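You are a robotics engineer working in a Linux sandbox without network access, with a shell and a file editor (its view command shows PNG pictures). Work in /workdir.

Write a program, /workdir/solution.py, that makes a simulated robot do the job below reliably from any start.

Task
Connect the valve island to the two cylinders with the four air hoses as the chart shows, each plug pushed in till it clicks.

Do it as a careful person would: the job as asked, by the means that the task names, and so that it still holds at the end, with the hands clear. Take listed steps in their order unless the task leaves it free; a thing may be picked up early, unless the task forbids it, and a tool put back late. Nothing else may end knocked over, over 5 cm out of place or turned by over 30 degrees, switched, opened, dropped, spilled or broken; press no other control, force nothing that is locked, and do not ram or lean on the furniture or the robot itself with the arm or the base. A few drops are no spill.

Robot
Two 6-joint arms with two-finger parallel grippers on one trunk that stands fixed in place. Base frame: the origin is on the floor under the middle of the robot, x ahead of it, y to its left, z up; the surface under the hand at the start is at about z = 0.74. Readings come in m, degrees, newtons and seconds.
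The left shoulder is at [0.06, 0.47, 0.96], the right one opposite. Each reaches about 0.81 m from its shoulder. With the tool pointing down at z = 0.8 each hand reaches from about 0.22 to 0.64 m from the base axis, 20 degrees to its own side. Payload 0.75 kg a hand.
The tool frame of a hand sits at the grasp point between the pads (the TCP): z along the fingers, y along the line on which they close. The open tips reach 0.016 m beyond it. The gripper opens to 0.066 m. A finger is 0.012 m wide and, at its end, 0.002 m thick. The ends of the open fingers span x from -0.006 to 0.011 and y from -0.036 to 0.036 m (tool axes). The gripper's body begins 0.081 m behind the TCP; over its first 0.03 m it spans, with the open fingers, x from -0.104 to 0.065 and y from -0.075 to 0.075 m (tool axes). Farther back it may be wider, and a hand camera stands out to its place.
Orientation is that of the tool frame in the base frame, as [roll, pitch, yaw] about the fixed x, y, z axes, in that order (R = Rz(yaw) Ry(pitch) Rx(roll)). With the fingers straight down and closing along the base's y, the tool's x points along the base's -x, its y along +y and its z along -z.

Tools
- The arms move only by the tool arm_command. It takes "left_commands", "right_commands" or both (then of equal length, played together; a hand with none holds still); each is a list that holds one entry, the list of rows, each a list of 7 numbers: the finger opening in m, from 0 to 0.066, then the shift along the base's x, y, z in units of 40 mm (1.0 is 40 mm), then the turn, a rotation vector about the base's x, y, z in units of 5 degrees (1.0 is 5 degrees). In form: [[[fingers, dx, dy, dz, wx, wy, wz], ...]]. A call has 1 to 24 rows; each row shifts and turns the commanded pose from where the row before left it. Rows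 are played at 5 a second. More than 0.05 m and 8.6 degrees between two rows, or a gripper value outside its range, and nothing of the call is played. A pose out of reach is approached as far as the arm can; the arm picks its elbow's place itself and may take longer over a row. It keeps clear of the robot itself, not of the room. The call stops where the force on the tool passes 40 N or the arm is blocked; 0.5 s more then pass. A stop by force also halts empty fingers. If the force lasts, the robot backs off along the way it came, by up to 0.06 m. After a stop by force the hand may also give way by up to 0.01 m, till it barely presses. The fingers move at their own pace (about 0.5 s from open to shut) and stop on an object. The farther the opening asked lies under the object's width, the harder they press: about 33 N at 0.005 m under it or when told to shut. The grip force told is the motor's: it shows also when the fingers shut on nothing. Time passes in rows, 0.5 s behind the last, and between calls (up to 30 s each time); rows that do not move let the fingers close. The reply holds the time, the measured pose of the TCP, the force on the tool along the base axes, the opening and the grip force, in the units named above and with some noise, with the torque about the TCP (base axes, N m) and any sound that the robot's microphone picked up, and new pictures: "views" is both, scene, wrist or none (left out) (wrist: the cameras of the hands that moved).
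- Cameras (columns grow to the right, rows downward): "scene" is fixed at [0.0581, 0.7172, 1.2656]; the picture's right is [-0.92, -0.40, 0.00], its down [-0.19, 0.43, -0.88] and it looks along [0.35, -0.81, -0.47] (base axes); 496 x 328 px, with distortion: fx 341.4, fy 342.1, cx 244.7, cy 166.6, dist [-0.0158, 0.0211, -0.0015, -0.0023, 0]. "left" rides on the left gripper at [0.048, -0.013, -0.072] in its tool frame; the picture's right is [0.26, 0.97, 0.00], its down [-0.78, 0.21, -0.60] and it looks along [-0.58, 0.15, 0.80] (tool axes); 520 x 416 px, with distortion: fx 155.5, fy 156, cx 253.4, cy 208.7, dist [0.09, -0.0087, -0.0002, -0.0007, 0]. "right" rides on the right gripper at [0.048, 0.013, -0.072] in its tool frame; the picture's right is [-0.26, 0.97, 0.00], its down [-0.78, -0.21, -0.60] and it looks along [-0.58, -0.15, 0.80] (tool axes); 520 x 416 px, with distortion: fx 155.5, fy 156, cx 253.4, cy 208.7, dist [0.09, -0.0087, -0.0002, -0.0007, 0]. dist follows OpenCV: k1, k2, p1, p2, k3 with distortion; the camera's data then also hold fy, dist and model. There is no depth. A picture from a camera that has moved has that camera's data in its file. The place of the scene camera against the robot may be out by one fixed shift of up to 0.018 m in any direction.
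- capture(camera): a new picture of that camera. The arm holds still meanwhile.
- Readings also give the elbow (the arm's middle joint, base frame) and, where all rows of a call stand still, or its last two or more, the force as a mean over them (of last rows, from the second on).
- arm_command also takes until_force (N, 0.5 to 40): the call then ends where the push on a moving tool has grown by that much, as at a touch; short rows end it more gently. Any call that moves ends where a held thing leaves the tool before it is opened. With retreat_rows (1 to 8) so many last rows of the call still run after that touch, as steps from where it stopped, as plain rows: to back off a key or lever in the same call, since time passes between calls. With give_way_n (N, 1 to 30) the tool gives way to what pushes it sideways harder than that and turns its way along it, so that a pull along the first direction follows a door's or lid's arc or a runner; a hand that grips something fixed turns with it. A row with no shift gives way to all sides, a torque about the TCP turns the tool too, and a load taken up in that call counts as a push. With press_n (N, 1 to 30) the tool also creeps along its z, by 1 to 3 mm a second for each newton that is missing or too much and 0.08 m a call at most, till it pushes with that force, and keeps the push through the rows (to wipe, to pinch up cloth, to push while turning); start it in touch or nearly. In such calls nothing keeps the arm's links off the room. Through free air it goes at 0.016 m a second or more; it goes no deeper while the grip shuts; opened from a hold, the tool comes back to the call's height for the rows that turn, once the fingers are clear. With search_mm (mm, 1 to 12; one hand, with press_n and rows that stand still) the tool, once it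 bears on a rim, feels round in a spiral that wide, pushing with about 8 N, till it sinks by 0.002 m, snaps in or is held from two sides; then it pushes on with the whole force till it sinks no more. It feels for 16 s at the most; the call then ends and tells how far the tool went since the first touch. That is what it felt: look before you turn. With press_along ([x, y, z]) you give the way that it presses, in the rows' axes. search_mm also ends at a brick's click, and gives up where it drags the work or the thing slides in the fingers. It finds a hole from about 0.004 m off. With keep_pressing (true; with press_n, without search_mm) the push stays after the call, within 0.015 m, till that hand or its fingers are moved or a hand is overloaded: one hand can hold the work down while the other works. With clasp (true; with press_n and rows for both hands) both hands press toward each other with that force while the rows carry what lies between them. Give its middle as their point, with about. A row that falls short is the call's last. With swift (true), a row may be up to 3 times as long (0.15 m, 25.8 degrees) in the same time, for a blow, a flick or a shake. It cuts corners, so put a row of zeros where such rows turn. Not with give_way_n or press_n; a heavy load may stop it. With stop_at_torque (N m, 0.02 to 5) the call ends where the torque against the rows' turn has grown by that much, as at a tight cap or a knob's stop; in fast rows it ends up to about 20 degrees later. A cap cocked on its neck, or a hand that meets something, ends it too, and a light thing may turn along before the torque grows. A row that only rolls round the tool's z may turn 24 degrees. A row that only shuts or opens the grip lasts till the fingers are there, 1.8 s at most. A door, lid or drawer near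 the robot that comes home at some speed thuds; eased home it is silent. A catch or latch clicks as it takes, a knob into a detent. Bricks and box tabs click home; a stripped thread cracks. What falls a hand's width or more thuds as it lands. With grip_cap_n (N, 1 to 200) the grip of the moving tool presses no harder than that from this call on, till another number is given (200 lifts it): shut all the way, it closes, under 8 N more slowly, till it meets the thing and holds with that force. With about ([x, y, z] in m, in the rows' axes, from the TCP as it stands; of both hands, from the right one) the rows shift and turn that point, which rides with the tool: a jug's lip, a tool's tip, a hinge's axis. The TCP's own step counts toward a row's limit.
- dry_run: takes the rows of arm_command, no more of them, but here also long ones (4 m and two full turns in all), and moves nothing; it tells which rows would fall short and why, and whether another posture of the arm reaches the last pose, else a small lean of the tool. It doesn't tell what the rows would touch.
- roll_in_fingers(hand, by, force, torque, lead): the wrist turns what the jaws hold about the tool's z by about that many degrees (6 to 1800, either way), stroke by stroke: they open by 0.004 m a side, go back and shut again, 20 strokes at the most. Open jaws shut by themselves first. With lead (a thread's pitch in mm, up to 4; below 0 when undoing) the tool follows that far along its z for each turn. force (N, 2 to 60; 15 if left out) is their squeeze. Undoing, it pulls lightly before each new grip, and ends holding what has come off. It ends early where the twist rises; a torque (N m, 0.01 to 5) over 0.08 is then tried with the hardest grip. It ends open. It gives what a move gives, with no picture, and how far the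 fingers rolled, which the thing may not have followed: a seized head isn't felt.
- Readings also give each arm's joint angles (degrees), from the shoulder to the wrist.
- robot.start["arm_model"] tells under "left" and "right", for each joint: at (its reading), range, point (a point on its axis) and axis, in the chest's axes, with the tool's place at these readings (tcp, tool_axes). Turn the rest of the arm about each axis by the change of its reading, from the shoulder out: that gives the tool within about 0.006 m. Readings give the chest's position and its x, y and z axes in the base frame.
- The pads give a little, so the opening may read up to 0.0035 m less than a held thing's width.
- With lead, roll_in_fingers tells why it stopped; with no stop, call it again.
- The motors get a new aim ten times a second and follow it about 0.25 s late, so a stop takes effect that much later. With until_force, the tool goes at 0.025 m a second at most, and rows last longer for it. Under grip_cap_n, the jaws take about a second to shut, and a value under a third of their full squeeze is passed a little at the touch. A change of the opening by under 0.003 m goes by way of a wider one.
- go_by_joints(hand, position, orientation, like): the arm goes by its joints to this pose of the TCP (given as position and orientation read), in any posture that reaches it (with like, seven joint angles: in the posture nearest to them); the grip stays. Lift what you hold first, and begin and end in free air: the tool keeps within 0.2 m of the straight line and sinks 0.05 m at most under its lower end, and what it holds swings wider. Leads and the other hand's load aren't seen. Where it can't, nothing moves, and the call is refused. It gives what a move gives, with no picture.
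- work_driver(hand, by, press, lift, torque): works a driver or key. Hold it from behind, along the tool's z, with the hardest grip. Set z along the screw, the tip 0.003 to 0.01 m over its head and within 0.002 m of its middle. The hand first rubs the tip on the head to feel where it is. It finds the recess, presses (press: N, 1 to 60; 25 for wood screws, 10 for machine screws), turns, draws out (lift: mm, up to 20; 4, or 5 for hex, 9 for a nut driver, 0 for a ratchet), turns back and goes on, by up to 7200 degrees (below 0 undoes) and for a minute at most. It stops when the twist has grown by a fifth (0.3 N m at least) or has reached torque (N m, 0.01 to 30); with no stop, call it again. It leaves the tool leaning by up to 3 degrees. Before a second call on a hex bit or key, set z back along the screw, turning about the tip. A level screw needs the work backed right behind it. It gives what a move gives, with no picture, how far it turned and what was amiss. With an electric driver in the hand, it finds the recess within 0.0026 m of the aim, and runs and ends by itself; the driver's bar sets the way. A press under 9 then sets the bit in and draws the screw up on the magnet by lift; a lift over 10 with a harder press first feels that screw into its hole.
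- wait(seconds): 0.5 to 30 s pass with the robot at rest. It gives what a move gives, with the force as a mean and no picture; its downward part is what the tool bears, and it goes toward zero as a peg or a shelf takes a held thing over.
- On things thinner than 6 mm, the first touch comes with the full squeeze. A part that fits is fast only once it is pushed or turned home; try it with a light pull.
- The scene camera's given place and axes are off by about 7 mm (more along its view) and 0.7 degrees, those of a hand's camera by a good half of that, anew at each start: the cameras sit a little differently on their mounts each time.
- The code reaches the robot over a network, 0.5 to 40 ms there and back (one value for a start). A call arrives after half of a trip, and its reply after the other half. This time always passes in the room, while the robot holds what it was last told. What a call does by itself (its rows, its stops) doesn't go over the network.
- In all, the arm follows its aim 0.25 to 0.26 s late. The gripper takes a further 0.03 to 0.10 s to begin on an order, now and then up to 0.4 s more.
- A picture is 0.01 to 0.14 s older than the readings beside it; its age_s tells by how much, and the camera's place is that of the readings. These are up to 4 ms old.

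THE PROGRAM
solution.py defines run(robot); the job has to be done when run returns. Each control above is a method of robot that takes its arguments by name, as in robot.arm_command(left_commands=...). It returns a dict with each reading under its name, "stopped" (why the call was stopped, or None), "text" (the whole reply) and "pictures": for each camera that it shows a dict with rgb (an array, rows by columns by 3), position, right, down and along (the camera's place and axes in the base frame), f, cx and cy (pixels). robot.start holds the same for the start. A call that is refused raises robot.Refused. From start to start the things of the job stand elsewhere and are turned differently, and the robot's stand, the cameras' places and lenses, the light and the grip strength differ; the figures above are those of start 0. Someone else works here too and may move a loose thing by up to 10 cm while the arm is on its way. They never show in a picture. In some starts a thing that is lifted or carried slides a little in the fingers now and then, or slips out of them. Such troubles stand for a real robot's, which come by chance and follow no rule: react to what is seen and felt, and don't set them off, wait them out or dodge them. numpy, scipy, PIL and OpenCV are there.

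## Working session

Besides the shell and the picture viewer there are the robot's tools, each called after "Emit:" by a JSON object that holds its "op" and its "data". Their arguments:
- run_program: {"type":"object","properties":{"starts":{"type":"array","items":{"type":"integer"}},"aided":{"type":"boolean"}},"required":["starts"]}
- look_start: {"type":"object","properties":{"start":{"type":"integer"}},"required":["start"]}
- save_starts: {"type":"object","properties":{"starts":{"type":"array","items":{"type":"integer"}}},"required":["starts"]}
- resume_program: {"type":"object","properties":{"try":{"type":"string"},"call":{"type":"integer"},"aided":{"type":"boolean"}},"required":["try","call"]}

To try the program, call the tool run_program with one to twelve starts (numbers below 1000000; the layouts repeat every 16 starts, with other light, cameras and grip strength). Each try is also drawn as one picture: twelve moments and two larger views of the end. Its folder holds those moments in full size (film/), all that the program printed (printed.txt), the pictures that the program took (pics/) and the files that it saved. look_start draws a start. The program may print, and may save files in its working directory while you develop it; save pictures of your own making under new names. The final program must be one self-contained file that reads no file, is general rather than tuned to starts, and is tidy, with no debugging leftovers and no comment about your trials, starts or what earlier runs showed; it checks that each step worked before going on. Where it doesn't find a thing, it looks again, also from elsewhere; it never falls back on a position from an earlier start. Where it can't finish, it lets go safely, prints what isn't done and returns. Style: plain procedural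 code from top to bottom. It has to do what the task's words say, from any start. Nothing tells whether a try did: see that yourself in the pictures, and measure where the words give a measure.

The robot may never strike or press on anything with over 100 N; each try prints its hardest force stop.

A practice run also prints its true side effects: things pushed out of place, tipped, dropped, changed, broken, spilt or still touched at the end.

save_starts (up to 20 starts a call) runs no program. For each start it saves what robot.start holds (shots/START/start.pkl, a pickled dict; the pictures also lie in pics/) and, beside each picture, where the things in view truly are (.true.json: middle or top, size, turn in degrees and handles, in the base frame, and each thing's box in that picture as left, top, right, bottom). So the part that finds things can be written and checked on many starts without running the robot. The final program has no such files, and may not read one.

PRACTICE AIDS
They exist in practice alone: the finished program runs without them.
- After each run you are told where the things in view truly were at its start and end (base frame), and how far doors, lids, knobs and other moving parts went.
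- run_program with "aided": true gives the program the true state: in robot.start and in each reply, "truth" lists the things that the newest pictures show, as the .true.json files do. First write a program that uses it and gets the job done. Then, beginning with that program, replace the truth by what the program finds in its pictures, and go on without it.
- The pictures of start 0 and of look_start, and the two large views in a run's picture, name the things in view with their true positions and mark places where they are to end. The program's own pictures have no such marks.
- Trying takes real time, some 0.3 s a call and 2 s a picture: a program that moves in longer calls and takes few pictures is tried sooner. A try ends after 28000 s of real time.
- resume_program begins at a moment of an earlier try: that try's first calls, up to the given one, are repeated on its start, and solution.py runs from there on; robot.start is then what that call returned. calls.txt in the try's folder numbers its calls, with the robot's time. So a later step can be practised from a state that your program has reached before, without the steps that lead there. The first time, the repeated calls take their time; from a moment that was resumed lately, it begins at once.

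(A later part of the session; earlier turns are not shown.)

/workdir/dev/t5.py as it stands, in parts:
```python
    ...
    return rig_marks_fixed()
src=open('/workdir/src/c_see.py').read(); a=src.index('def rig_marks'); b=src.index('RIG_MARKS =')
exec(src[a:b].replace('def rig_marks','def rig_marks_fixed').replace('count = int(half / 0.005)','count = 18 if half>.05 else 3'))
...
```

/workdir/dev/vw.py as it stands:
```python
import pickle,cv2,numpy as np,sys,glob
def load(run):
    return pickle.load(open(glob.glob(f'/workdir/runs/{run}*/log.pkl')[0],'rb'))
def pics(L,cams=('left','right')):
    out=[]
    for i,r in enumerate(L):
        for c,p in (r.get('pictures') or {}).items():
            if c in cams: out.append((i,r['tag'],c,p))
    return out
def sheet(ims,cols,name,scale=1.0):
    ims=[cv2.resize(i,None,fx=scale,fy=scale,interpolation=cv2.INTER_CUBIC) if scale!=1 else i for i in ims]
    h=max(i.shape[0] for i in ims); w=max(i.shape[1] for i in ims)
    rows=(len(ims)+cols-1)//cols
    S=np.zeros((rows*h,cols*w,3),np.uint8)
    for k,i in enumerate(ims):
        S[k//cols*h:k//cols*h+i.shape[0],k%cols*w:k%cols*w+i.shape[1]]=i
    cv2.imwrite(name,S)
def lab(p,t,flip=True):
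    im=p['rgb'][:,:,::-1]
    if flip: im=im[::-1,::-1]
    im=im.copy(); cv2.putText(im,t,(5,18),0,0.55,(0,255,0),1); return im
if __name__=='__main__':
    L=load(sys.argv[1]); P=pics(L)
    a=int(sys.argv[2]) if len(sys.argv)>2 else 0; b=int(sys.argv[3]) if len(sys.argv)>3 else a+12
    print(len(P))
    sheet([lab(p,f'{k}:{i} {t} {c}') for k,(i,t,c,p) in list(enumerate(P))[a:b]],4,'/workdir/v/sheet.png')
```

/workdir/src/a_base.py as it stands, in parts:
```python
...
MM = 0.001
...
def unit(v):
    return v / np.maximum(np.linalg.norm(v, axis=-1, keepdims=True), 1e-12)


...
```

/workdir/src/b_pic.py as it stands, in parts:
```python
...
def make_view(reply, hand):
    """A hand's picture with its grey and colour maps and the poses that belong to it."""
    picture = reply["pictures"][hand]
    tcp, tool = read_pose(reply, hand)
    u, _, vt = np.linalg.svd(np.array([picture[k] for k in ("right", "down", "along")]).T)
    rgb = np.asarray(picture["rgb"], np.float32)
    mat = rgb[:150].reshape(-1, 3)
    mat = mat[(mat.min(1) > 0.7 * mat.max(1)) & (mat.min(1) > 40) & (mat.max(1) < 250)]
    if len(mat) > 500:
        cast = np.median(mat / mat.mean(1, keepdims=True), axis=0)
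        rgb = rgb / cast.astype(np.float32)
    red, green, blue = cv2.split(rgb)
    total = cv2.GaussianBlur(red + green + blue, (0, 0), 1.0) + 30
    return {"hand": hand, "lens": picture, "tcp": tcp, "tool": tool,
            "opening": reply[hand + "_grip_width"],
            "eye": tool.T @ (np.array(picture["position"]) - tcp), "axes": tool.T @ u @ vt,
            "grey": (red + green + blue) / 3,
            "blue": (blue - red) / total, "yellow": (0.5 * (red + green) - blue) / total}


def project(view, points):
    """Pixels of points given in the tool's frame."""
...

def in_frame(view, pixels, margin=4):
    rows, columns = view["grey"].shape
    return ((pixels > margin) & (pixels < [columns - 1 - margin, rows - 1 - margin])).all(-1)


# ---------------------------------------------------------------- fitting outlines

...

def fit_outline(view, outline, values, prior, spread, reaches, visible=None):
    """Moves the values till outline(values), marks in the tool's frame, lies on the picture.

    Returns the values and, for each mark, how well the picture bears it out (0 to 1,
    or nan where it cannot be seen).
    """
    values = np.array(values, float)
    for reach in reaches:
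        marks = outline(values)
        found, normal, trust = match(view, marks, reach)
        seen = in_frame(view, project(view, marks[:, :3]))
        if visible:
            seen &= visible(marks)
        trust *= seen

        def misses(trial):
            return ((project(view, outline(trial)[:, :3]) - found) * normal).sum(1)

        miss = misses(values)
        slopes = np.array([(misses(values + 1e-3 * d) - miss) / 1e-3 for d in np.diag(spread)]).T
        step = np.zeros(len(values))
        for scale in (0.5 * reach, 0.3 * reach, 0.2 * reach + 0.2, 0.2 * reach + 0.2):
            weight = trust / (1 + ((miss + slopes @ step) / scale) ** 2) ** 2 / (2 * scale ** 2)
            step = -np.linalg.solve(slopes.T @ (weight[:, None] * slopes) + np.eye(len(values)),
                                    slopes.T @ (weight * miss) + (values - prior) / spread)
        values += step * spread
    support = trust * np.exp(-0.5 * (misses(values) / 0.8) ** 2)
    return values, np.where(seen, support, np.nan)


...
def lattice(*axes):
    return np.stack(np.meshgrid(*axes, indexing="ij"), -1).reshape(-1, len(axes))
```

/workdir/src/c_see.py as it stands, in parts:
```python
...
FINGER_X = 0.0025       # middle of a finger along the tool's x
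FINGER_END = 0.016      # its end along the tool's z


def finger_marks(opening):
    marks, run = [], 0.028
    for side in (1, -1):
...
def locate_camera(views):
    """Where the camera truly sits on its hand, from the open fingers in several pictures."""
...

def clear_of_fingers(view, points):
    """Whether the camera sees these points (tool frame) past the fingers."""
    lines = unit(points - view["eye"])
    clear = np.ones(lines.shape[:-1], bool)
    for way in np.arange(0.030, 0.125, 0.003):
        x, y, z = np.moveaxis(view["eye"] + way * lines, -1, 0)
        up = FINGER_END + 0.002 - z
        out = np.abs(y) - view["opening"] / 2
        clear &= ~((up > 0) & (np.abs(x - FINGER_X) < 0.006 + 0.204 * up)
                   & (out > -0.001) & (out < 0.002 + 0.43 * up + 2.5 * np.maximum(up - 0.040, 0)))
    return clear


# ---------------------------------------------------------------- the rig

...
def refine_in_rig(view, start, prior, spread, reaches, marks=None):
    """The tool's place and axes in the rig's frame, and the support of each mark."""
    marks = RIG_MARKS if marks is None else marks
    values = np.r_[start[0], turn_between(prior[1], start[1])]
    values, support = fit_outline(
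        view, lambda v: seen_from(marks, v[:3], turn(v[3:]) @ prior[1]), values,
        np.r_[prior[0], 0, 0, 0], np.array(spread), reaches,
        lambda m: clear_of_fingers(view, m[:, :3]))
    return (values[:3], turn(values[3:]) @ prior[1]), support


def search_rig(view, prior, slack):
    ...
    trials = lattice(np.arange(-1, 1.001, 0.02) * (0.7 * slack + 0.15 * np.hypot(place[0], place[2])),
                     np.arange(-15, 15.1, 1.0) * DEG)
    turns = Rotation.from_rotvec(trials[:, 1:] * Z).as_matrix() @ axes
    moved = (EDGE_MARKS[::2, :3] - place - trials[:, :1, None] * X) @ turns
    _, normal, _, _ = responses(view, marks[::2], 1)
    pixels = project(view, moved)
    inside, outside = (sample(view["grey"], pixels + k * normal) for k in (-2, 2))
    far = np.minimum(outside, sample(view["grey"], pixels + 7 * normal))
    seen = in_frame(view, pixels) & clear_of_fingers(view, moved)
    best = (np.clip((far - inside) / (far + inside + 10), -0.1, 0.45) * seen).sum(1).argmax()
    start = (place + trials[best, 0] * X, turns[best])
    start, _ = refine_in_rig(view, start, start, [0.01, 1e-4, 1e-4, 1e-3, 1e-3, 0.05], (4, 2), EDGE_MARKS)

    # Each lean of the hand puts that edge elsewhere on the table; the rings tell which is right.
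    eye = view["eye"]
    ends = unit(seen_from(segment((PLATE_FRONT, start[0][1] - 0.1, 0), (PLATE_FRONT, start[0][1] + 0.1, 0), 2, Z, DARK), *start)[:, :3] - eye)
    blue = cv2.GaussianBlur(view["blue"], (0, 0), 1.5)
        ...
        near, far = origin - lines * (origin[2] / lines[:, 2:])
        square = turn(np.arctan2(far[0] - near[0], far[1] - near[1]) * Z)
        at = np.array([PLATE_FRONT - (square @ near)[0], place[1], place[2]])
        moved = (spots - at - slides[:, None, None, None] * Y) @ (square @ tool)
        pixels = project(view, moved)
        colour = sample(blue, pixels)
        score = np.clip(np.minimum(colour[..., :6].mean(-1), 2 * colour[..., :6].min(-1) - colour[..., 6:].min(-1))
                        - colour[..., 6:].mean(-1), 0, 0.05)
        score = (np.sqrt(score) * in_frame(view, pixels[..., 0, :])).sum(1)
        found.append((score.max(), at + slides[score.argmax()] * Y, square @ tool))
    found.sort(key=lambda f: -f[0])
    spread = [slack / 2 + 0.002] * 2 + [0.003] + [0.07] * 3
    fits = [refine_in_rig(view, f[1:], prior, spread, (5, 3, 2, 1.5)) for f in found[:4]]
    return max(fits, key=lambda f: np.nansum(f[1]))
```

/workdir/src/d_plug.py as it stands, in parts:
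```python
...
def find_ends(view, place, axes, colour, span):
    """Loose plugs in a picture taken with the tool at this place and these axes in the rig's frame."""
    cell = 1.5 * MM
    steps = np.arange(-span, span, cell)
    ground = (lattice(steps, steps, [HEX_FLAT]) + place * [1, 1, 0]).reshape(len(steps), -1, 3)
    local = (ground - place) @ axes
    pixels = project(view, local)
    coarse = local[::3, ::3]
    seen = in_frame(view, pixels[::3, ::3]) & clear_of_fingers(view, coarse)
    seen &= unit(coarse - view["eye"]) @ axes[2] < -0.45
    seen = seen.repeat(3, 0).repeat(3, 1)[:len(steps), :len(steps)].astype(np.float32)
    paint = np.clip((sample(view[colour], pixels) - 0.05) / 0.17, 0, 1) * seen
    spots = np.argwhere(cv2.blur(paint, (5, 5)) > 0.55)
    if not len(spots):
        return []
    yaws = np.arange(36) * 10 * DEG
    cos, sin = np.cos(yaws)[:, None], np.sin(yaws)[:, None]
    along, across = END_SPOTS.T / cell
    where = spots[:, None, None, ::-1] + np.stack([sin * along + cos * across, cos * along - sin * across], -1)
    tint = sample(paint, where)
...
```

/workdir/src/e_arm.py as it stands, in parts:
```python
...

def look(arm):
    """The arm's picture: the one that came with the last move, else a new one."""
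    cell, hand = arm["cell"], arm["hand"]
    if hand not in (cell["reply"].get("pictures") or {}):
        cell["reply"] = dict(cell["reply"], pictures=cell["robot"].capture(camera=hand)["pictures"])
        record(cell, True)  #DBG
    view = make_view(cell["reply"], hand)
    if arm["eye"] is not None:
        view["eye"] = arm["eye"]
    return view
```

```bash
cd /workdir; cat src/f_job.py
```

```text
# ---------------------------------------------------------------- finding the rig and the hoses

SURVEY_HEIGHT = 0.21
CARRY_HEIGHT = 0.075
TILT = 15 * DEG


def rig_support(support):
    """How well the plate's edge and the rings were seen."""
    edge, rings = support[:len(EDGE_MARKS)], support[len(EDGE_MARKS):][:16 * len(PORT_Y)]
    return np.nansum(edge) / max(np.isfinite(edge).sum(), 10), np.nansum(rings) / 16


def find_rig(cell):
    """Sets each arm's frame to the rig's, and finds where the cameras sit on the hands."""
    arms = [cell[hand] for hand in HANDS]
    views = {arm["hand"]: [look(arm)] for arm in arms}
    found = {}
    for x, y, tilt in ((0.33, 0.17, 30), (0.30, 0.13, 25), (0.35, 0.22, 30), (0.28, 0.20, 35)):
        for arm in arms:
            arm["shift"], arm["lean"] = -np.array([0.5, 0, TABLE]), np.eye(3)
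        move([(arm, (np.array([x - 0.5, arm["side"] * y, 0.19]), attitude(0, tilt * DEG))) for arm in arms], look=True)
        for arm in arms:
            views[arm["hand"]].append(look(arm))
            arm["eye"], _ = locate_camera([dict(v, eye=views[arm["hand"]][0]["eye"]) for v in views[arm["hand"]]])
            pose, support = search_rig(look(arm), pose_now(arm), 0.16)
            edge, rings = rig_support(support)
            say(arm["hand"], "eye", arm["eye"] / MM, "rig", pose[0] / MM, edge, rings)  #DBG
            if edge > 0.9 and rings > 1.0:
                found[arm["hand"]] = pose, read_pose(cell["reply"], arm["hand"])
        if len(found) == 2:
            seen, read = (found["left"][k][0] - found["right"][k][0] for k in (0, 1))
            if abs(np.linalg.norm(seen) - np.linalg.norm(read)) < 0.025:
                cell["heading"] = turn(wrap(np.arctan2(seen[1], seen[0]) - np.arctan2(read[1], read[0])) * Z)
                for arm in arms:
                    pose, reading = found[arm["hand"]]
                    arm["table fit"] = pose[0] - cell["heading"] @ reading[0], pose[1] @ reading[1].T
                say("heading", turn_between(np.eye(3), cell["heading"]) / DEG)  #DBG
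                return True
    return False


def coloured_ground(view, pose):
    """Points of the table, in the rig's frame, that a hose covers in this picture."""
    rows, columns = np.nonzero((view["blue"][::2, ::2] > 0.14) | (view["yellow"][::2, ::2] > 0.14))
    if not len(rows):
        return np.zeros((0, 3))
    lines = sight_lines(view, 2.0 * np.c_[columns, rows]) @ pose[1].T
    lines = lines[lines[:, 2] < -0.45]
    eye = pose[0] + pose[1] @ view["eye"]
    points = eye + lines * (0.004 - eye[2]) / lines[:, 2:]
    return points[points[:, 0] < PLATE_FRONT]


def loose_ends(arm, view, span):
    """The plugs that lie on the table in this picture, the best seen first."""
    ends = [end for colour in COLOUR_KIND for end in find_ends(view, *pose_now(arm), colour, span)]
    for end in ends:
        end["quality"] = end["shape"] + end["boot"] + end["metal"]
    return sorted((e for e in ends if e["quality"] > 1.45 and e["metal"] > 0.2 and e["at"][0] < -0.008),
                  key=lambda e: -e["quality"])


def survey(arms, spots=((-0.07, 0.29), (-0.20, 0.27))):
    """Looks over each arm's half of the table and lists the plugs and hoses there."""
    for arm in arms:
        arm["shift"], arm["lean"] = arm["table fit"]
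        arm.update(grip=WIDE, ends=[], clutter=np.zeros((0, 3)))
    for x, y in spots:
        move([(arm, (np.array([x, arm["side"] * y, SURVEY_HEIGHT]), attitude())) for arm in arms], look=True)
        for arm in arms:
            view = look(arm)
            arm["ends"] += [e for e in loose_ends(arm, view, 0.3) if e["at"][1] * arm["side"] > -0.03]
            arm["clutter"] = np.vstack([arm["clutter"], coloured_ground(view, pose_now(arm))])
    for arm in arms:
        ends = sorted(arm["ends"], key=lambda e: -e["quality"])
        arm["ends"] = [e for i, e in enumerate(ends)
                       if all(o["colour"] != e["colour"] or apart(o, e) > 0.014 for o in ends[:i])]
        say(arm["hand"], "ends", [(e["colour"][0], *(e["at"][:2] / MM).astype(int).tolist(), int(e["yaw"] / DEG), round(float(e["quality"]), 1), (room(e, arm["ends"], arm["clutter"]) / MM).astype(int).tolist()) for e in arm["ends"]])  #DBG


def apart(one, other):
    return np.linalg.norm((one["at"] - other["at"])[:2])


def plug_bodies(ends):
    body = lattice(np.arange(-0.012, 0.011, 0.004), [-HEX_CORNER, 0, HEX_CORNER], [0])
    return np.vstack([np.zeros((0, 3))] + [e["at"] + body @ turn(e["yaw"] * Z).T for e in ends])


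def room(end, ends, clutter):
    """The free width beside a plug's axis where the fingers go, to its left and to its right."""
    points = np.vstack([clutter, plug_bodies([e for e in ends if e is not end])])
    along, across, _ = ((points - end["at"]) @ turn(end["yaw"] * Z)).T
    across = across[np.abs(along) < 0.007]
    return np.array([min([0.03, *(k * across)[k * across > 0.0085]]) for k in (1, -1)])


# ---------------------------------------------------------------- picking a plug up

def grasp_pose(arm, end, opening, offset=0.0):
    """The pose with the finger ends on the table beside the hexagon, leaning clear of the rig."""
    lean = np.clip(23 * DEG - np.arctan((-end["at"][0] - 0.022) / 0.08), 0, 30 * DEG)
    for yaw in end["yaw"] - arm["side"] * np.arange(0, 60, 3) * DEG:
        axes = attitude(yaw, TILT + lean * max(np.cos(yaw), 0), -lean * np.sin(yaw))
        corners = lattice([-0.005, 0.005], [-opening / 2 - 0.001, opening / 2 + 0.001], [0]) @ axes.T
        depth = (HEX_FLAT + corners[:, 2].min()) / -axes[2, 2]
        place = end["at"] + turn(end["yaw"] * Z) @ [-0.001, offset, 0] + axes @ [-FINGER_X, 0, depth - FINGER_END]
        if abs(joints_for(arm, (place, axes))[5]) < 167 * DEG:
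            break
    return place, axes


def raised(pose, height):
    return pose[0] + height * Z, pose[1]


def sight_end(arm, end, span, within):
    """The same plug in a new picture, and the room beside it."""
    view = look(arm)
    ends = loose_ends(arm, view, span)
    same = [e for e in ends if e["colour"] == end["colour"] and apart(e, end) < within]
    if not same:
        return None, None
    end = min(same, key=lambda e: apart(e, end))
    mark(arm, "hover", view, end)  #DBG
    return end, room(end, ends, coloured_ground(view, pose_now(arm)))


def holding(arm):
    return arm["grip"] == 0 and 0.012 < grip_width(arm) < 0.0185


def take(arm, end):
    """Picks a plug up by its hexagon, with the camera over the hose."""
    arm["grip"] = 0.04
    for _ in range(3):
        expected = end
        move([(arm, raised(grasp_pose(arm, end, 0.03), 0.09))], look=True)
        end, free = sight_end(arm, end, 0.16, 0.13)
        if end is None:
            say("not seen from above")  #DBG
            return False
        if apart(end, expected) < 0.02:
            break
    inner = np.clip(free - 0.003, 0.011, 0.015)
    arm["grip"], offset = float(inner.sum()), (inner[0] - inner[1]) / 2
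    say(arm["hand"], "take", end["colour"], end["at"] / MM, end["yaw"] / DEG, "free", free / MM)  #DBG
    settle(arm, raised(grasp_pose(arm, end, arm["grip"], offset), 0.022), 0.002)
    closer, _ = sight_end(arm, end, 0.07, 0.012)
    if closer is None:
        say("not seen from close")  #DBG
        move([(arm, raised(pose_now(arm), 0.07))])
        return False
    say("  closer", (closer["at"] - end["at"]) / MM, closer["yaw"] / DEG, closer["quality"])  #DBG
    pose = grasp_pose(arm, closer, arm["grip"], offset)
    settle(arm, raised(pose, 0.018), np.array([0.001, 0.001, 0.003]), tries=3)
    move([(arm, raised(pose, -0.004))], 0.006, push=0)
    say("  down", (pose_now(arm)[0] - pose[0]) / MM)  #DBG
    set_grip(arm, 0.0)
    say("  width", grip_width(arm))  #DBG
    if not holding(arm):
        set_grip(arm, 0.03)
        move([(arm, raised(pose, 0.09))], 0.02)
        return False
    middle = pose[1].T @ (closer["at"] - pose[0]) * [1, 0, 1]
    heading = unit(pose[1].T @ turn(closer["yaw"] * Z)[:, 0] * [1, 0, 1])
    arm["plug"] = {"colour": end["colour"], "pose": (middle, np.c_[heading, Y, np.cross(heading, Y)])}
    move([(arm, raised(pose, 0.025))], 0.012)
    place, axes = raised(pose, CARRY_HEIGHT)
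    move([(arm, (np.array([min(place[0], -0.07), place[1], place[2]]), axes))], 0.02)
    return holding(arm)


def find_mate(holder, seeker, colour):
    """Draws the held end outward till one plug of that colour follows on the other side."""
    place, axes = pose_now(holder)
    before = [e for e in seeker["ends"] if e["colour"] == colour]
    for pull in np.arange(0, 0.19, 0.03):
        move([(holder, (place + holder["side"] * pull * Y, axes))], 0.015)
        survey([seeker])
        after = [e for e in seeker["ends"] if e["colour"] == colour]
        moved = [e for e in after if all(apart(e, o) > 0.012 for o in before)]
        stayed = [e for e in after if any(apart(e, o) < 0.006 for o in before)]
        say("pull", pull, len(moved), len(stayed))  #DBG
        if len(moved) == 1 and len(stayed) == 1:
            return moved[0]
    return None


# ---------------------------------------------------------------- plugging in

def tip_now(arm):
    (place, axes), (middle, frame) = pose_now(arm), arm["plug"]["pose"]
    return place + axes @ (middle + TIP * frame[:, 0])


def plug_pose(arm, tip):
    """The tool's pose that puts the held plug's tip at this point, square to the rig."""
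    middle, frame = arm["plug"]["pose"]
    axes = attitude(0, TILT, arm["roll"])
    for _ in range(2):
        axes = turn(np.cross(axes @ frame[:, 0], X)) @ axes
    return tip - axes @ (middle + TIP * frame[:, 0]), axes


def before_port(port, distance, height=PORT_Z):
    return np.array([-distance, PORT_Y[port], height])


def choose_roll(arm, port):
    """Leans the hand toward its own shoulder where the port lies far across."""
    for roll in np.arange(0, 36, 5) * DEG:
        arm["roll"] = -arm["side"] * roll
        if joints_for(arm, plug_pose(arm, before_port(port, -0.013)))[2] > 50 * DEG:
            break


def measure_plug(arm, view):
    """How the plug sits in the fingers."""
    colour, (middle, frame) = arm["plug"]["colour"], arm["plug"]["pose"]
    heading = unit(frame[:, 0] * [1, 0, 1])
    level = np.c_[heading, Y, np.cross(heading, Y)]
    spread = [0.004, 0.0003, 0.0015, 0.1, 0.12, 0.015]
    fits = []
    for along, pitch, roll in lattice([0, -0.003, 0.003], [0, -8 * DEG, 8 * DEG], [0, 30 * DEG]):
        prior = middle * [1, 0, 1] + along * heading, level @ turn(pitch * Y) @ turn(roll * X)
        fits.append(fit_plug(view, colour, prior, prior, spread, (4, 3, 2, 1.5, 1.5)))
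    return max(fits, key=lambda f: f["boot"] + f["metal"])


def sight_rig(arm, slack):
    view, prior = look(arm), pose_now(arm)
    fits = [refine_in_rig(view, prior, prior, [slack / 2] * 3 + [0.02] * 3, (5, 3, 2, 1.5))]
    if slack > 0.005:
        fits.append(search_rig(view, prior, slack))
    pose, support = max(fits, key=lambda f: np.nansum(f[1]))
    say("  rig", (pose[0] - prior[0]) / MM, turn_between(prior[1], pose[1]) / DEG, np.array(rig_support(support)))  #DBG
    mark(arm, "rig", view, {"pose": pose, "support": support})  #DBG
    set_pose_now(arm, pose)


def push_home(arm, port, line):
    """Feeds the nipple into the bore, then pushes harder and harder till the plug snaps in."""
    move([(arm, plug_pose(arm, line + 0.0015 * X))], 0.003, push=1)
    say("   touch", (tip_now(arm) - line) / MM)  #DBG
    for force in (5, 8, 11, 14, 17, 20, 23):
        depth = (tip_now(arm) - line)[0]
        move([(arm, plug_pose(arm, line + (depth + 0.002) * X))], 0.003, push=force, look=force == 8)
        snap = "snap" in arm["cell"]["reply"]["text"]
        say("   push", force, (tip_now(arm) - line) / MM, arm["cell"]["reply"][arm["hand"] + "_contact_force"], grip_width(arm), snap, true_tip(arm, port))  #DBG
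        if force == 8:  #DBG
            mark(arm, "contact", look(arm), {})  #DBG
        if snap:
            return True
        if force == 8 and (tip_now(arm) - line)[0] < 0.003:
            return False
    return False


def plug_in(arm, port):
    for dy, dz in ((0, 0), (0, 0), (0, 1.5), (0, -1.5), (1.5, 0), (-1.5, 0)):
        move([(arm, plug_pose(arm, before_port(port, 0.09, 0.055)))], 0.02, look=True)
        if not holding(arm):
            return False
        view = look(arm)
        arm["plug"] = measure_plug(arm, view)
        mark(arm, "held", view, arm["plug"])  #DBG
        say(arm["hand"], port, "held", held_text(arm))  #DBG
        settle(arm, plug_pose(arm, before_port(port, 0.018)), 0.002)
        sight_rig(arm, 0.02)
        line = before_port(port, 0) + np.array([0, dy, dz]) * MM
        settle(arm, plug_pose(arm, line - 0.008 * X), np.array([0.002, 0.001, 0.001]))
        sight_rig(arm, 0.003)
        say("  seen", (tip_now(arm) - line) / MM, true_tip(arm, port))  #DBG
        settle(arm, plug_pose(arm, line - 0.004 * X), np.array([0.0015, 0.0005, 0.0005]))
        say("  ready", (tip_now(arm) - line) / MM)  #DBG
        if push_home(arm, port, line):
            return True
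        move([(arm, plug_pose(arm, line - 0.015 * X))], 0.005, push=0)
    return False


def let_go(arm):
    """Eases the push, opens a little and draws the fingers off upward and back."""
    place, axes = pose_now(arm)
    aim = forward(arm, joints_now(arm) + arm["sag"])[0]
    play([(arm, aim)], 0.004)
    set_grip(arm, 0.026)
    arm["plug"] = None
    move([(arm, (place - 0.03 * axes[:, 2], axes))], 0.01)
    move([(arm, (place + [-0.05, 0, 0.09], axes))])


def connect(cell, colour, ports):
    arms = [cell[hand] for hand in HANDS]
    survey(arms)
    choices = [(min(room(e, arm["ends"], arm["clutter"]).min(), 0.02) + 0.02 * e["at"][0], arm, e)
               for arm in arms for e in arm["ends"] if e["colour"] == colour]
    _, first, end = max(choices, key=lambda c: c[0])
    second = arms[first is arms[0]]
    if not take(first, end):
        return False
    mates = [e for e in second["ends"] if e["colour"] == colour]
    mate = mates[0] if len(mates) == 1 else find_mate(first, second, colour)
    if mate is None or not take(second, mate):
        return False
    for arm, port in zip(arms, ports):
        choose_roll(arm, port)
    move([(arm, plug_pose(arm, before_port(port, 0.10, CARRY_HEIGHT))) for arm, port in zip(arms, ports)], 0.02)
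    for arm, port in zip(arms, ports):
        done = plug_in(arm, port)
        say("RESULT", port, done)  #DBG
        let_go(arm)
        cell["filled"].append(port)
        move([(arm, (np.array([-0.10, arm["side"] * 0.29, SURVEY_HEIGHT]), attitude()))], look=True)
    return True


CHART = [("blue", ("GATE OUT", "2A")), ("yellow", ("1B", "PUSHER IN")),
         ("blue", ("1A", "PUSHER OUT")), ("yellow", ("GATE IN", "2B"))]


def run(robot):
    cell = new_cell(robot)
    if not find_rig(cell):
        print("The rig was not found; no hose is connected.")
        return
    for colour, ports in CHART:
        if not connect(cell, colour, ports):
            say("FAILED", colour, ports)  #DBG
            break
```

```bash
cd /workdir; cat dev/T.py dev/sm.py dev/carve2.py dev/t10.py dev/t6.py; ls runs/017_start0 runs/017_start0/film; ls /tmp/*.pkl
```

```text
import sys,glob,pickle,os
sys.path.insert(0,'/workdir/dev')
from vw import sheet
for f in sorted(glob.glob('/workdir/src/[a-z]_*.py')): exec(compile(''.join(l if not l.rstrip().endswith('#DBG') else '\n' for l in open(f)),f,'exec'))
np.set_printoptions(precision=2,suppress=True,linewidth=200)
def log(run,s=None):
    g=sorted(glob.glob(f'/workdir/runs/{run}_start{"*" if s is None else s}/log.pkl'))[0]; return pickle.load(open(g,'rb'))
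def survey(s): return log('01[45]',s)
def show(view,marks=None,sup=None,box=None,s=2,g=0.7,text='',pts=None):
    im=view['lens']['rgb'][::-1,::-1,::-1]; H,W=im.shape[:2]
    x0,y0,x1,y1=box or (0,0,W,H)
    im=(255*(im[y0:y1,x0:x1]/255.)**g).astype(np.uint8)
    im=cv2.resize(im,None,fx=s,fy=s,interpolation=cv2.INTER_CUBIC)
    def P(p): return (int(round(((W-1-p[0]-x0+.5)*s-.5)*16)),int(round(((H-1-p[1]-y0+.5)*s-.5)*16)))
    if marks is not None:
        for i,p in enumerate(project(view,marks[:,:3])):
            c=(0,255,0) if sup is None else (255,0,255) if np.isnan(sup[i]) else (0,int(255*min(1,sup[i]*1.5)),int(255*(1-sup[i])))
            cv2.circle(im,P(p),16 if s<3 else 20,c,-1,cv2.LINE_AA,4)
    if pts is not None:
        for p in pts: cv2.circle(im,P(p),64,(0,0,255),1,cv2.LINE_AA,4)
    cv2.putText(im,text,(4,14),0,.45,(0,255,255),1); return im
def marked(L,tags=None,lo=0,hi=9999):
    for i,r in enumerate(L):
        for m in r.get('marks',[]):
            if (tags is None or m['tag'] in tags) and lo<=i<=hi:
                v=make_view(r,m['hand']); v['eye']=m['eye']; yield i,m,v
def draw(i,m,v,box=None,s=1,bare=False):
    if 'marks' in m: mk,su=m['marks'],m['support']
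    elif 'support' in m: mk,su=seen_from(RIG_MARKS,*m['pose']),m['support']
    else: mk=su=None
    return show(v,None if bare else mk,su,box=box,s=s,text=f"{i} {m['tag']} {m['hand']}")

class FakeRobot: pass
def fake(L,i=0):
    r=FakeRobot(); r.start=L[0]; c=new_cell(r); c['reply']=L[i]; return c
# sm.py run start lo hi [tags] [box] [scale] [cols]
exec(open('/workdir/dev/T.py').read())
a=sys.argv[1:]+[None]*8; L=log(a[0],a[1]); box=eval(a[5]) if a[5] else None
sheet([draw(i,m,v,box,float(a[6] or 1),a[8]) for i,m,v in marked(L,a[4].split(',') if a[4] and a[4]!='all' else None,int(a[2]),int(a[3]))],int(a[7] or 3),'/workdir/v/a.png')
exec(open('/workdir/dev/T.py').read())
rng=np.random.default_rng(0); V=[]
for s in (0,2,8):
    L=log('017',s); eye={m['hand']:m['eye'] for _,m,_ in marked(L)}
    for r in L:
        for h in HANDS:
            if h in (r.get('pictures') or {}) and h in eye:
                v=make_view(r,h); v['eye']=eye[h]; v['gain']=np.clip((70-v['grey'][::2,::2])/20,-2,1); V.append({k:v[k] for k in ('eye','axes','lens','opening','gain')})
V=[V[i] for i in rng.permutation(len(V))[:48]]; print(sorted(round(v['opening']*1000) for v in V))
# h, front, rear, inner, outer
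P0=np.array([[0,-5,5,0,1],[36,-12.3,12.3,0,16],[50,-15,22,0,20],[64,-18,26,0,22],[95,-22,24,2,26]],float)
def mask(v,P,s=2):
    im=np.zeros((416//s,520//s),np.uint8); S=np.array([np.interp(np.arange(0,len(P)-.99,.5),np.arange(len(P)),c) for c in P.T]).T*MM
    for k in (1,-1):
        pts=np.array([[(FINGER_X+x,k*(v['opening']/2+o),FINGER_END-h) for x in (f,(f+r)/2,r) for o in (i,(i+u)/2,u)] for h,f,r,i,u in S])
        px=project(v,pts)/s*16
        for a in range(len(S)-1): cv2.fillConvexPoly(im,cv2.convexHull(px[a:a+2].reshape(-1,2).astype(np.int32)),1,8,4)
    return im
def sc(P): return sum((mask(v,P)*v['gain'])[50:].sum() for v in V)/len(V)
free=[(1,0),(1,2),(1,4),(2,0),(2,2),(2,4),(3,0),(3,2),(3,4),(4,2),(4,4),(3,3),(4,3),(2,3),(2,1),(3,1)]
P=P0.copy(); best=sc(P)
for st in (2,2,1,1,.5):
    for f in free:
        for d in (st,-st):
            for _ in range(3):
                Q=P.copy(); Q[f]+=d; s=sc(Q)
                if s>best: best,P=s,Q
                else: break
print(best); print(P)
ims=[]
for v in sorted(V,key=lambda v:v['opening'])[::8]:
    im=np.ascontiguousarray(v['lens']['rgb'][:,:,::-1]); im=(255*(im/255)**.7).astype(np.uint8); cs,_=cv2.findContours(mask(v,P,1),cv2.RETR_LIST,1); cv2.drawContours(im,cs,-1,(0,255,0),1); ims.append(im[::-1,::-1])
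sheet(ims,3,'v/a.png',1.2)
exec(open('/workdir/dev/T.py').read())
def case(s,i,h,j,col):
    L=log('017',s); m=[m for _,m,v in marked(L,None,j,j)][0]; c=fake(L,j); a=c[h]; set_pose_now(a,m['now']); c['reply']=L[i]
    v=make_view(L[i],h); v['eye']=m['eye']; p=pose_now(a)
    E=find_ends(v,*p,col,0.16); print(s,i,[(e['at']*1000,round(e['shape'],2),round(e['boot'],2),round(e['metal'],2)) for e in E])
    return v,E
ims=[]
for a in ((0,19,'right',19,'blue'),(0,150,'left',148,'yellow'),(8,139,'left',137,'yellow')):
    v,E=case(*a); im=show(v,np.vstack([e['marks'] for e in E]) if E else None,np.concatenate([e['support'] for e in E]) if E else None,box=(200,180,320,340),s=4)
    ims+=[im,cv2.resize(np.dstack([np.clip(v[a[4]][::-1,::-1][180:340,200:320]*800,0,255).astype(np.uint8)]*3),None,fx=4,fy=4)]
sheet(ims,4,'v/a.png')
exec(open('/workdir/dev/T.py').read())
import time
S=pickle.load(open('/tmp/S.pkl','rb')); ims=[]; good=[];bad=[]; seen={}
def truth(L):
    T=L[0]['truth']; o=[]; col=None
    for t in T:
        if t['name'].endswith('hose'): col=t['name'].split()[0]
        if t['name']=='hose plug': o.append((col,np.array(t['centre']),np.radians(t['yaw']+90)))
    return o
TR={s:truth(survey(s)) for s in range(16)}
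for x in S:
    if x['i'] not in (3,4): continue
    v=x['v']; place=np.r_[v['tcp'][:2],x['p'][2]]; t=time.time()
    E=[e for c in ('blue','yellow') for e in find_ends(v,place,x['R'],c,0.3)]; org=v['tcp']-x['p']
    for e in E:
        if e['at'][0]>org[0]-0.008: continue
        d=[np.linalg.norm(e['at'][:2]-p[:2])+(c!=e['colour']) for c,p,y in TR[x['s']]]; k=np.argmin(d); dy=wrap(e['yaw']-TR[x['s']][k][2])/DEG
        row=[x['s'],x['i'],d[k]*1000,dy,e['shape'],e['boot'],e['metal'],e['colour']=='blue']
        if d[k]<.025 and abs(dy)<40: good.append(row); seen[x['s'],k]=1
        else: bad.append(row)
print(time.time()-t,len(good),len(bad),'missed',[(s,k,TR[s][k][1][:2]) for s in range(16) for k in range(8) if (s,k) not in seen])
good=np.array(good); bad=np.array(bad); print(np.percentile(np.abs(good[:,2:]),[0,2,10,50,90,100],axis=0)); print(bad[np.argsort(-bad[:,4])][:12]); print(good[np.argsort(good[:,4])][:8])
runs/017_start0:
calls.txt
film
film.png
log.pkl
pics
printed.txt
solution.py
trace.txt

runs/017_start0/film:
00_0s.png
01_17s.png
02_28s.png
03_45s.png
04_64s.png
05_81s.png
06_93s.png
07_112s.png
08_134s.png
09_160s.png
10_178s.png
11_205s.png
/tmp/S.pkl
/tmp/rig.pkl
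```

View /workdir/start0/pics/000_scene.png

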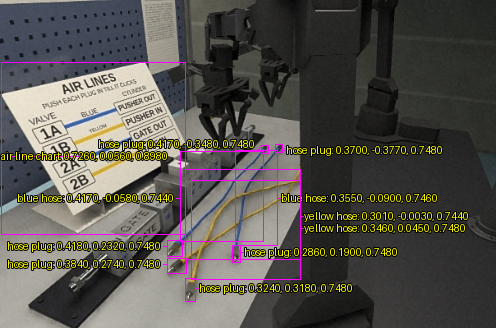

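```bash
cd /workdir; cat runs/017_start2/trace.txt | cut -c1-220 | head -120
```

```text
[1] left eye [ 47.6 -10.3 -72.6] rig [-188.5  112.2  206.1] 0.994 4.64
[1] right eye [ 44.1  12.6 -68. ] rig [-194.4 -220.5  193. ] 0.997 4.81
[1] heading [ 0.  0. -1.]
[3] left ends [('y', -35, 412, 87, 2.6, [30, 30]), ('y', -184, 203, 87, 2.6, [30, 27]), ('b', -89, 305, 109, 2.4, [30, 30]), ('b', -153, 296, 89, 2.3, [30, 30])]
[3] right ends [('y', -232, -364, -93, 2.9, [30, 30]), ('b', -60, -260, -89, 2.7, [30, 30]), ('b', -159, -271, -90, 2.5, [30, 30]), ('y', -116, -151, -96, 2.4, [30, 30])]
[4] right take blue [ -55.2 -260.6    8.2] -88.2 free [30. 30.]
[6]   closer [ 1.6  0.1 -0.1] -87.9 2.43
[8]   down [-0.4 -1.5  3.5]
[9] stopped: stopped in row 1 (right hand): the force on the tool passed its limit at 40 N (the readings are from after the stop); the commanded pose is now the measured one
[9]   width 0.0166
[14] left ends [('y', -35, 412, 88, 2.6, [30, 30]), ('b', -85, 301, 104, 2.5, [30, 30]), ('y', -185, 203, 91, 2.4, [30, 28]), ('b', -154, 297, 91, 2.3, [30, 30])]
[14] pull 0 0 1
[17] left ends [('y', -35, 412, 87, 2.6, [30, 30]), ('b', -79, 271, 90, 2.6, [30, 21]), ('y', -185, 202, 92, 2.4, [30, 27]), ('b', -154, 296, 91, 2.3, [30, 30])]
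[17] pull 0.03 1 1
[18] left take blue [-85.5 279.9   8. ] 91.5 free [30. 24.]
[21]   closer [0.6 3.2 0.8] 91.8 2.68
[23]   down [-0.4  1.2  5.3]
[24] stopped: stopped in row 1 (left hand): the force on the tool passed its limit at 40 N (the readings are from after the stop); the commanded pose is now the measured one
[24]   width 0.022
[26] FAILED blue ('GATE OUT', '2A')
```

```bash
cd /workdir; python - <<'EOF'
import re
p='src/c_see.py'; s=open(p).read()
a=s.index('def clear_of_fingers'); b=s.index('# ---------------------------------------------------------------- the rig')
s=s[:a]+'''def hide(view, sections):
    """Strikes a solid off the picture; it is given as a chain of convex sections in the tool's frame."""
    pixels = (project(view, sections) * 16).astype(np.int32)
    for pair in zip(pixels, pixels[1:]):
        cv2.fillConvexPoly(view["clear"], cv2.convexHull(np.vstack(pair)), 0, cv2.LINE_8, 4)


def hide_fingers(view):
    steps = np.arange(0, len(FINGER_SECTIONS) - 0.99, 0.5)
    sections = np.array([np.interp(steps, np.arange(len(column)), column) for column in FINGER_SECTIONS.T]).T
    for side in (1, -1):
        hide(view, np.array([lattice(FINGER_X + np.linspace(front, rear, 3),
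                                     side * (view["opening"] / 2 + np.linspace(inner, outer, 3)),
                                     [FINGER_END - up]) for up, front, rear, inner, outer in sections]))
    view["clear"] = cv2.erode(view["clear"], np.ones((3, 3), np.uint8))


'''+s[b:]
s=s.replace('''FINGER_END = 0.016      # its end along the tool's z
''','''FINGER_END = 0.016      # its end along the tool's z
# Sections of a finger: height above its end, front, rear, inner and outer face.
FINGER_SECTIONS = MM * np.array([(0, -5, 5, 0, 1), (39, -12.3, 12.3, 0, 18), (56, -23, 18, 5.5, 21),
                                 (67.5, -28.5, 28, 7, 22.5), (95, -22, 12.5, 10, 25.5)])
''')
s=s.replace('''np.r_[prior[0], 0, 0, 0], np.array(spread), reaches,
        lambda m: clear_of_fingers(view, m[:, :3]))''','''np.r_[prior[0], 0, 0, 0], np.array(spread), reaches)''')
s=s.replace('seen = in_frame(view, pixels) & clear_of_fingers(view, moved)','seen = in_sight(view, pixels)')
s=s.replace('in_frame(view, pixels[..., 0, :])','in_sight(view, pixels[..., 0, :])')
open(p,'w').write(s)

p='src/b_pic.py'; s=open(p).read()
a=s.index('def in_frame'); b=s.index('# ---------------------------------------------------------------- fitting outlines')
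s=s[:a]+'''def in_sight(view, pixels):
    """Whether these pixels lie in the picture, with nothing known to be in front of them."""
    rows, columns = view["clear"].shape
    u, v = np.moveaxis(np.clip(np.rint(pixels), 0, [columns - 1, rows - 1]).astype(int), -1, 0)
    return view["clear"][v, u] > 0


'''+s[b:]
s=s.replace('''            "grey": (red + green + blue) / 3,
''','''            "clear": np.pad(np.ones(np.subtract(red.shape, 8), np.uint8), 4),
            "grey": (red + green + blue) / 3,
''')
s=s.replace('in_frame','in_sight')
s=s.replace('''        seen = in_sight(view, project(view, marks[:, :3]))
        if visible:
            seen &= visible(marks)
        trust *= seen
''','''        seen = in_sight(view, project(view, marks[:, :3]))
''').replace('reaches, visible=None','reaches')
open(p,'w').write(s)
p='src/d_plug.py'; s=open(p).read()
s=s.replace('''    coarse = local[::3, ::3]
    seen = in_frame(view, pixels[::3, ::3]) & clear_of_fingers(view, coarse)
    seen &= unit(coarse - view["eye"]) @ axes[2] < -0.45
    seen = seen.repeat(3, 0).repeat(3, 1)[:len(steps), :len(steps)].astype(np.float32)
''','''    seen = (in_sight(view, pixels) & (unit(local - view["eye"]) @ axes[2] < -0.45)).astype(np.float32)
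''')
open(p,'w').write(s)
EOF
grep -n "in_frame\|clear_of" src/*; sed -n 1,30p dev/vw.py
```

```text
import pickle,cv2,numpy as np,sys,glob
def load(run):
    return pickle.load(open(glob.glob(f'/workdir/runs/{run}*/log.pkl')[0],'rb'))
def pics(L,cams=('left','right')):
    out=[]
    for i,r in enumerate(L):
        for c,p in (r.get('pictures') or {}).items():
            if c in cams: out.append((i,r['tag'],c,p))
    return out
def sheet(ims,cols,name,scale=1.0):
    ims=[cv2.resize(i,None,fx=scale,fy=scale,interpolation=cv2.INTER_CUBIC) if scale!=1 else i for i in ims]
    h=max(i.shape[0] for i in ims); w=max(i.shape[1] for i in ims)
    rows=(len(ims)+cols-1)//cols
    S=np.zeros((rows*h,cols*w,3),np.uint8)
    for k,i in enumerate(ims):
        S[k//cols*h:k//cols*h+i.shape[0],k%cols*w:k%cols*w+i.shape[1]]=i
    cv2.imwrite(name,S)
def lab(p,t,flip=True):
    im=p['rgb'][:,:,::-1]
    if flip: im=im[::-1,::-1]
    im=im.copy(); cv2.putText(im,t,(5,18),0,0.55,(0,255,0),1); return im
if __name__=='__main__':
    L=load(sys.argv[1]); P=pics(L)
    a=int(sys.argv[2]) if len(sys.argv)>2 else 0; b=int(sys.argv[3]) if len(sys.argv)>3 else a+12
    print(len(P))
    sheet([lab(p,f'{k}:{i} {t} {c}') for k,(i,t,c,p) in list(enumerate(P))[a:b]],4,'/workdir/v/sheet.png')
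```

```bash
cd /workdir; python dev/sm.py 017 0 0 200 held "(170,150,350,350)" 2.5 4; echo
```

```text
(no output)
```

```bash
cd /workdir; python - <<'EOF'
p='src/e_arm.py'; s=open(p).read()
s=s.replace('''def look(arm):
    """The arm's picture: the one that came with the last move, else a new one."""''','''def picture(arm):
    """The arm's picture: the one that came with the last move, else a new one."""''')
s=s.replace('''    view = make_view(cell["reply"], hand)
    if arm["eye"] is not None:
        view["eye"] = arm["eye"]
    return view''','''    return make_view(cell["reply"], hand)


def look(arm):
    view = dict(picture(arm), eye=arm["eye"])
    hide_fingers(view)
    return view''')
open(p,'w').write(s)
p='src/f_job.py'; s=open(p).read()
s=s.replace('views = {arm["hand"]: [look(arm)] for arm in arms}','views = {arm["hand"]: [picture(arm)] for arm in arms}')
s=s.replace('''views[arm["hand"]].append(look(arm))
            arm["eye"], _ = locate_camera([dict(v, eye=views[arm["hand"]][0]["eye"]) for v in views[arm["hand"]]])''','''views[arm["hand"]].append(picture(arm))
            arm["eye"], _ = locate_camera(views[arm["hand"]])''')
open(p,'w').write(s)
p='dev/T.py'; s=open(p).read()
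s=s.replace("v['eye']=m['eye']; yield","v['eye']=m['eye']; hide_fingers(v); yield")
open(p,'w').write(s)
EOF
python dev/sm.py 017 0 0 200 held "(170,150,350,350)" 2.2 4; grep held runs/017_start0/trace.txt
```

```text
[33] left GATE OUT held [ 1.1  0.2 11.4] tilt 13.7 yaw 0.4 roll 6 boot 0.73 metal 0.75 tip 0.98 w 16.4
[50] right 2A held [ 5.3 -0.2  8.4] tilt 14.5 yaw -0.4 roll 30 boot 0.55 metal 0.69 tip 0.94 w 14.4
[62] right 2A held [5.5 0.1 8.6] tilt 13.1 yaw -1.2 roll 33 boot 0.59 metal 0.65 tip 0.88 w 14.4
[73] right 2A held [6.5 0.  8.5] tilt 9.8 yaw -1.3 roll 30 boot 0.53 metal 0.66 tip 0.61 w 14.4
[92] right 2A held [ 5.5 -0.2 10.3] tilt 4.2 yaw -0.1 roll -4 boot 0.80 metal 0.56 tip 0.94 w 14.4
[107] right 2A held [ 5.4 -0.3 10.2] tilt 4.1 yaw -0.3 roll 31 boot 0.85 metal 0.70 tip 0.94 w 14.4
[122] right 2A held [ 5.3 -0.3 10.3] tilt 4.2 yaw -0.2 roll 31 boot 0.89 metal 0.74 tip 0.92 w 14.4
```

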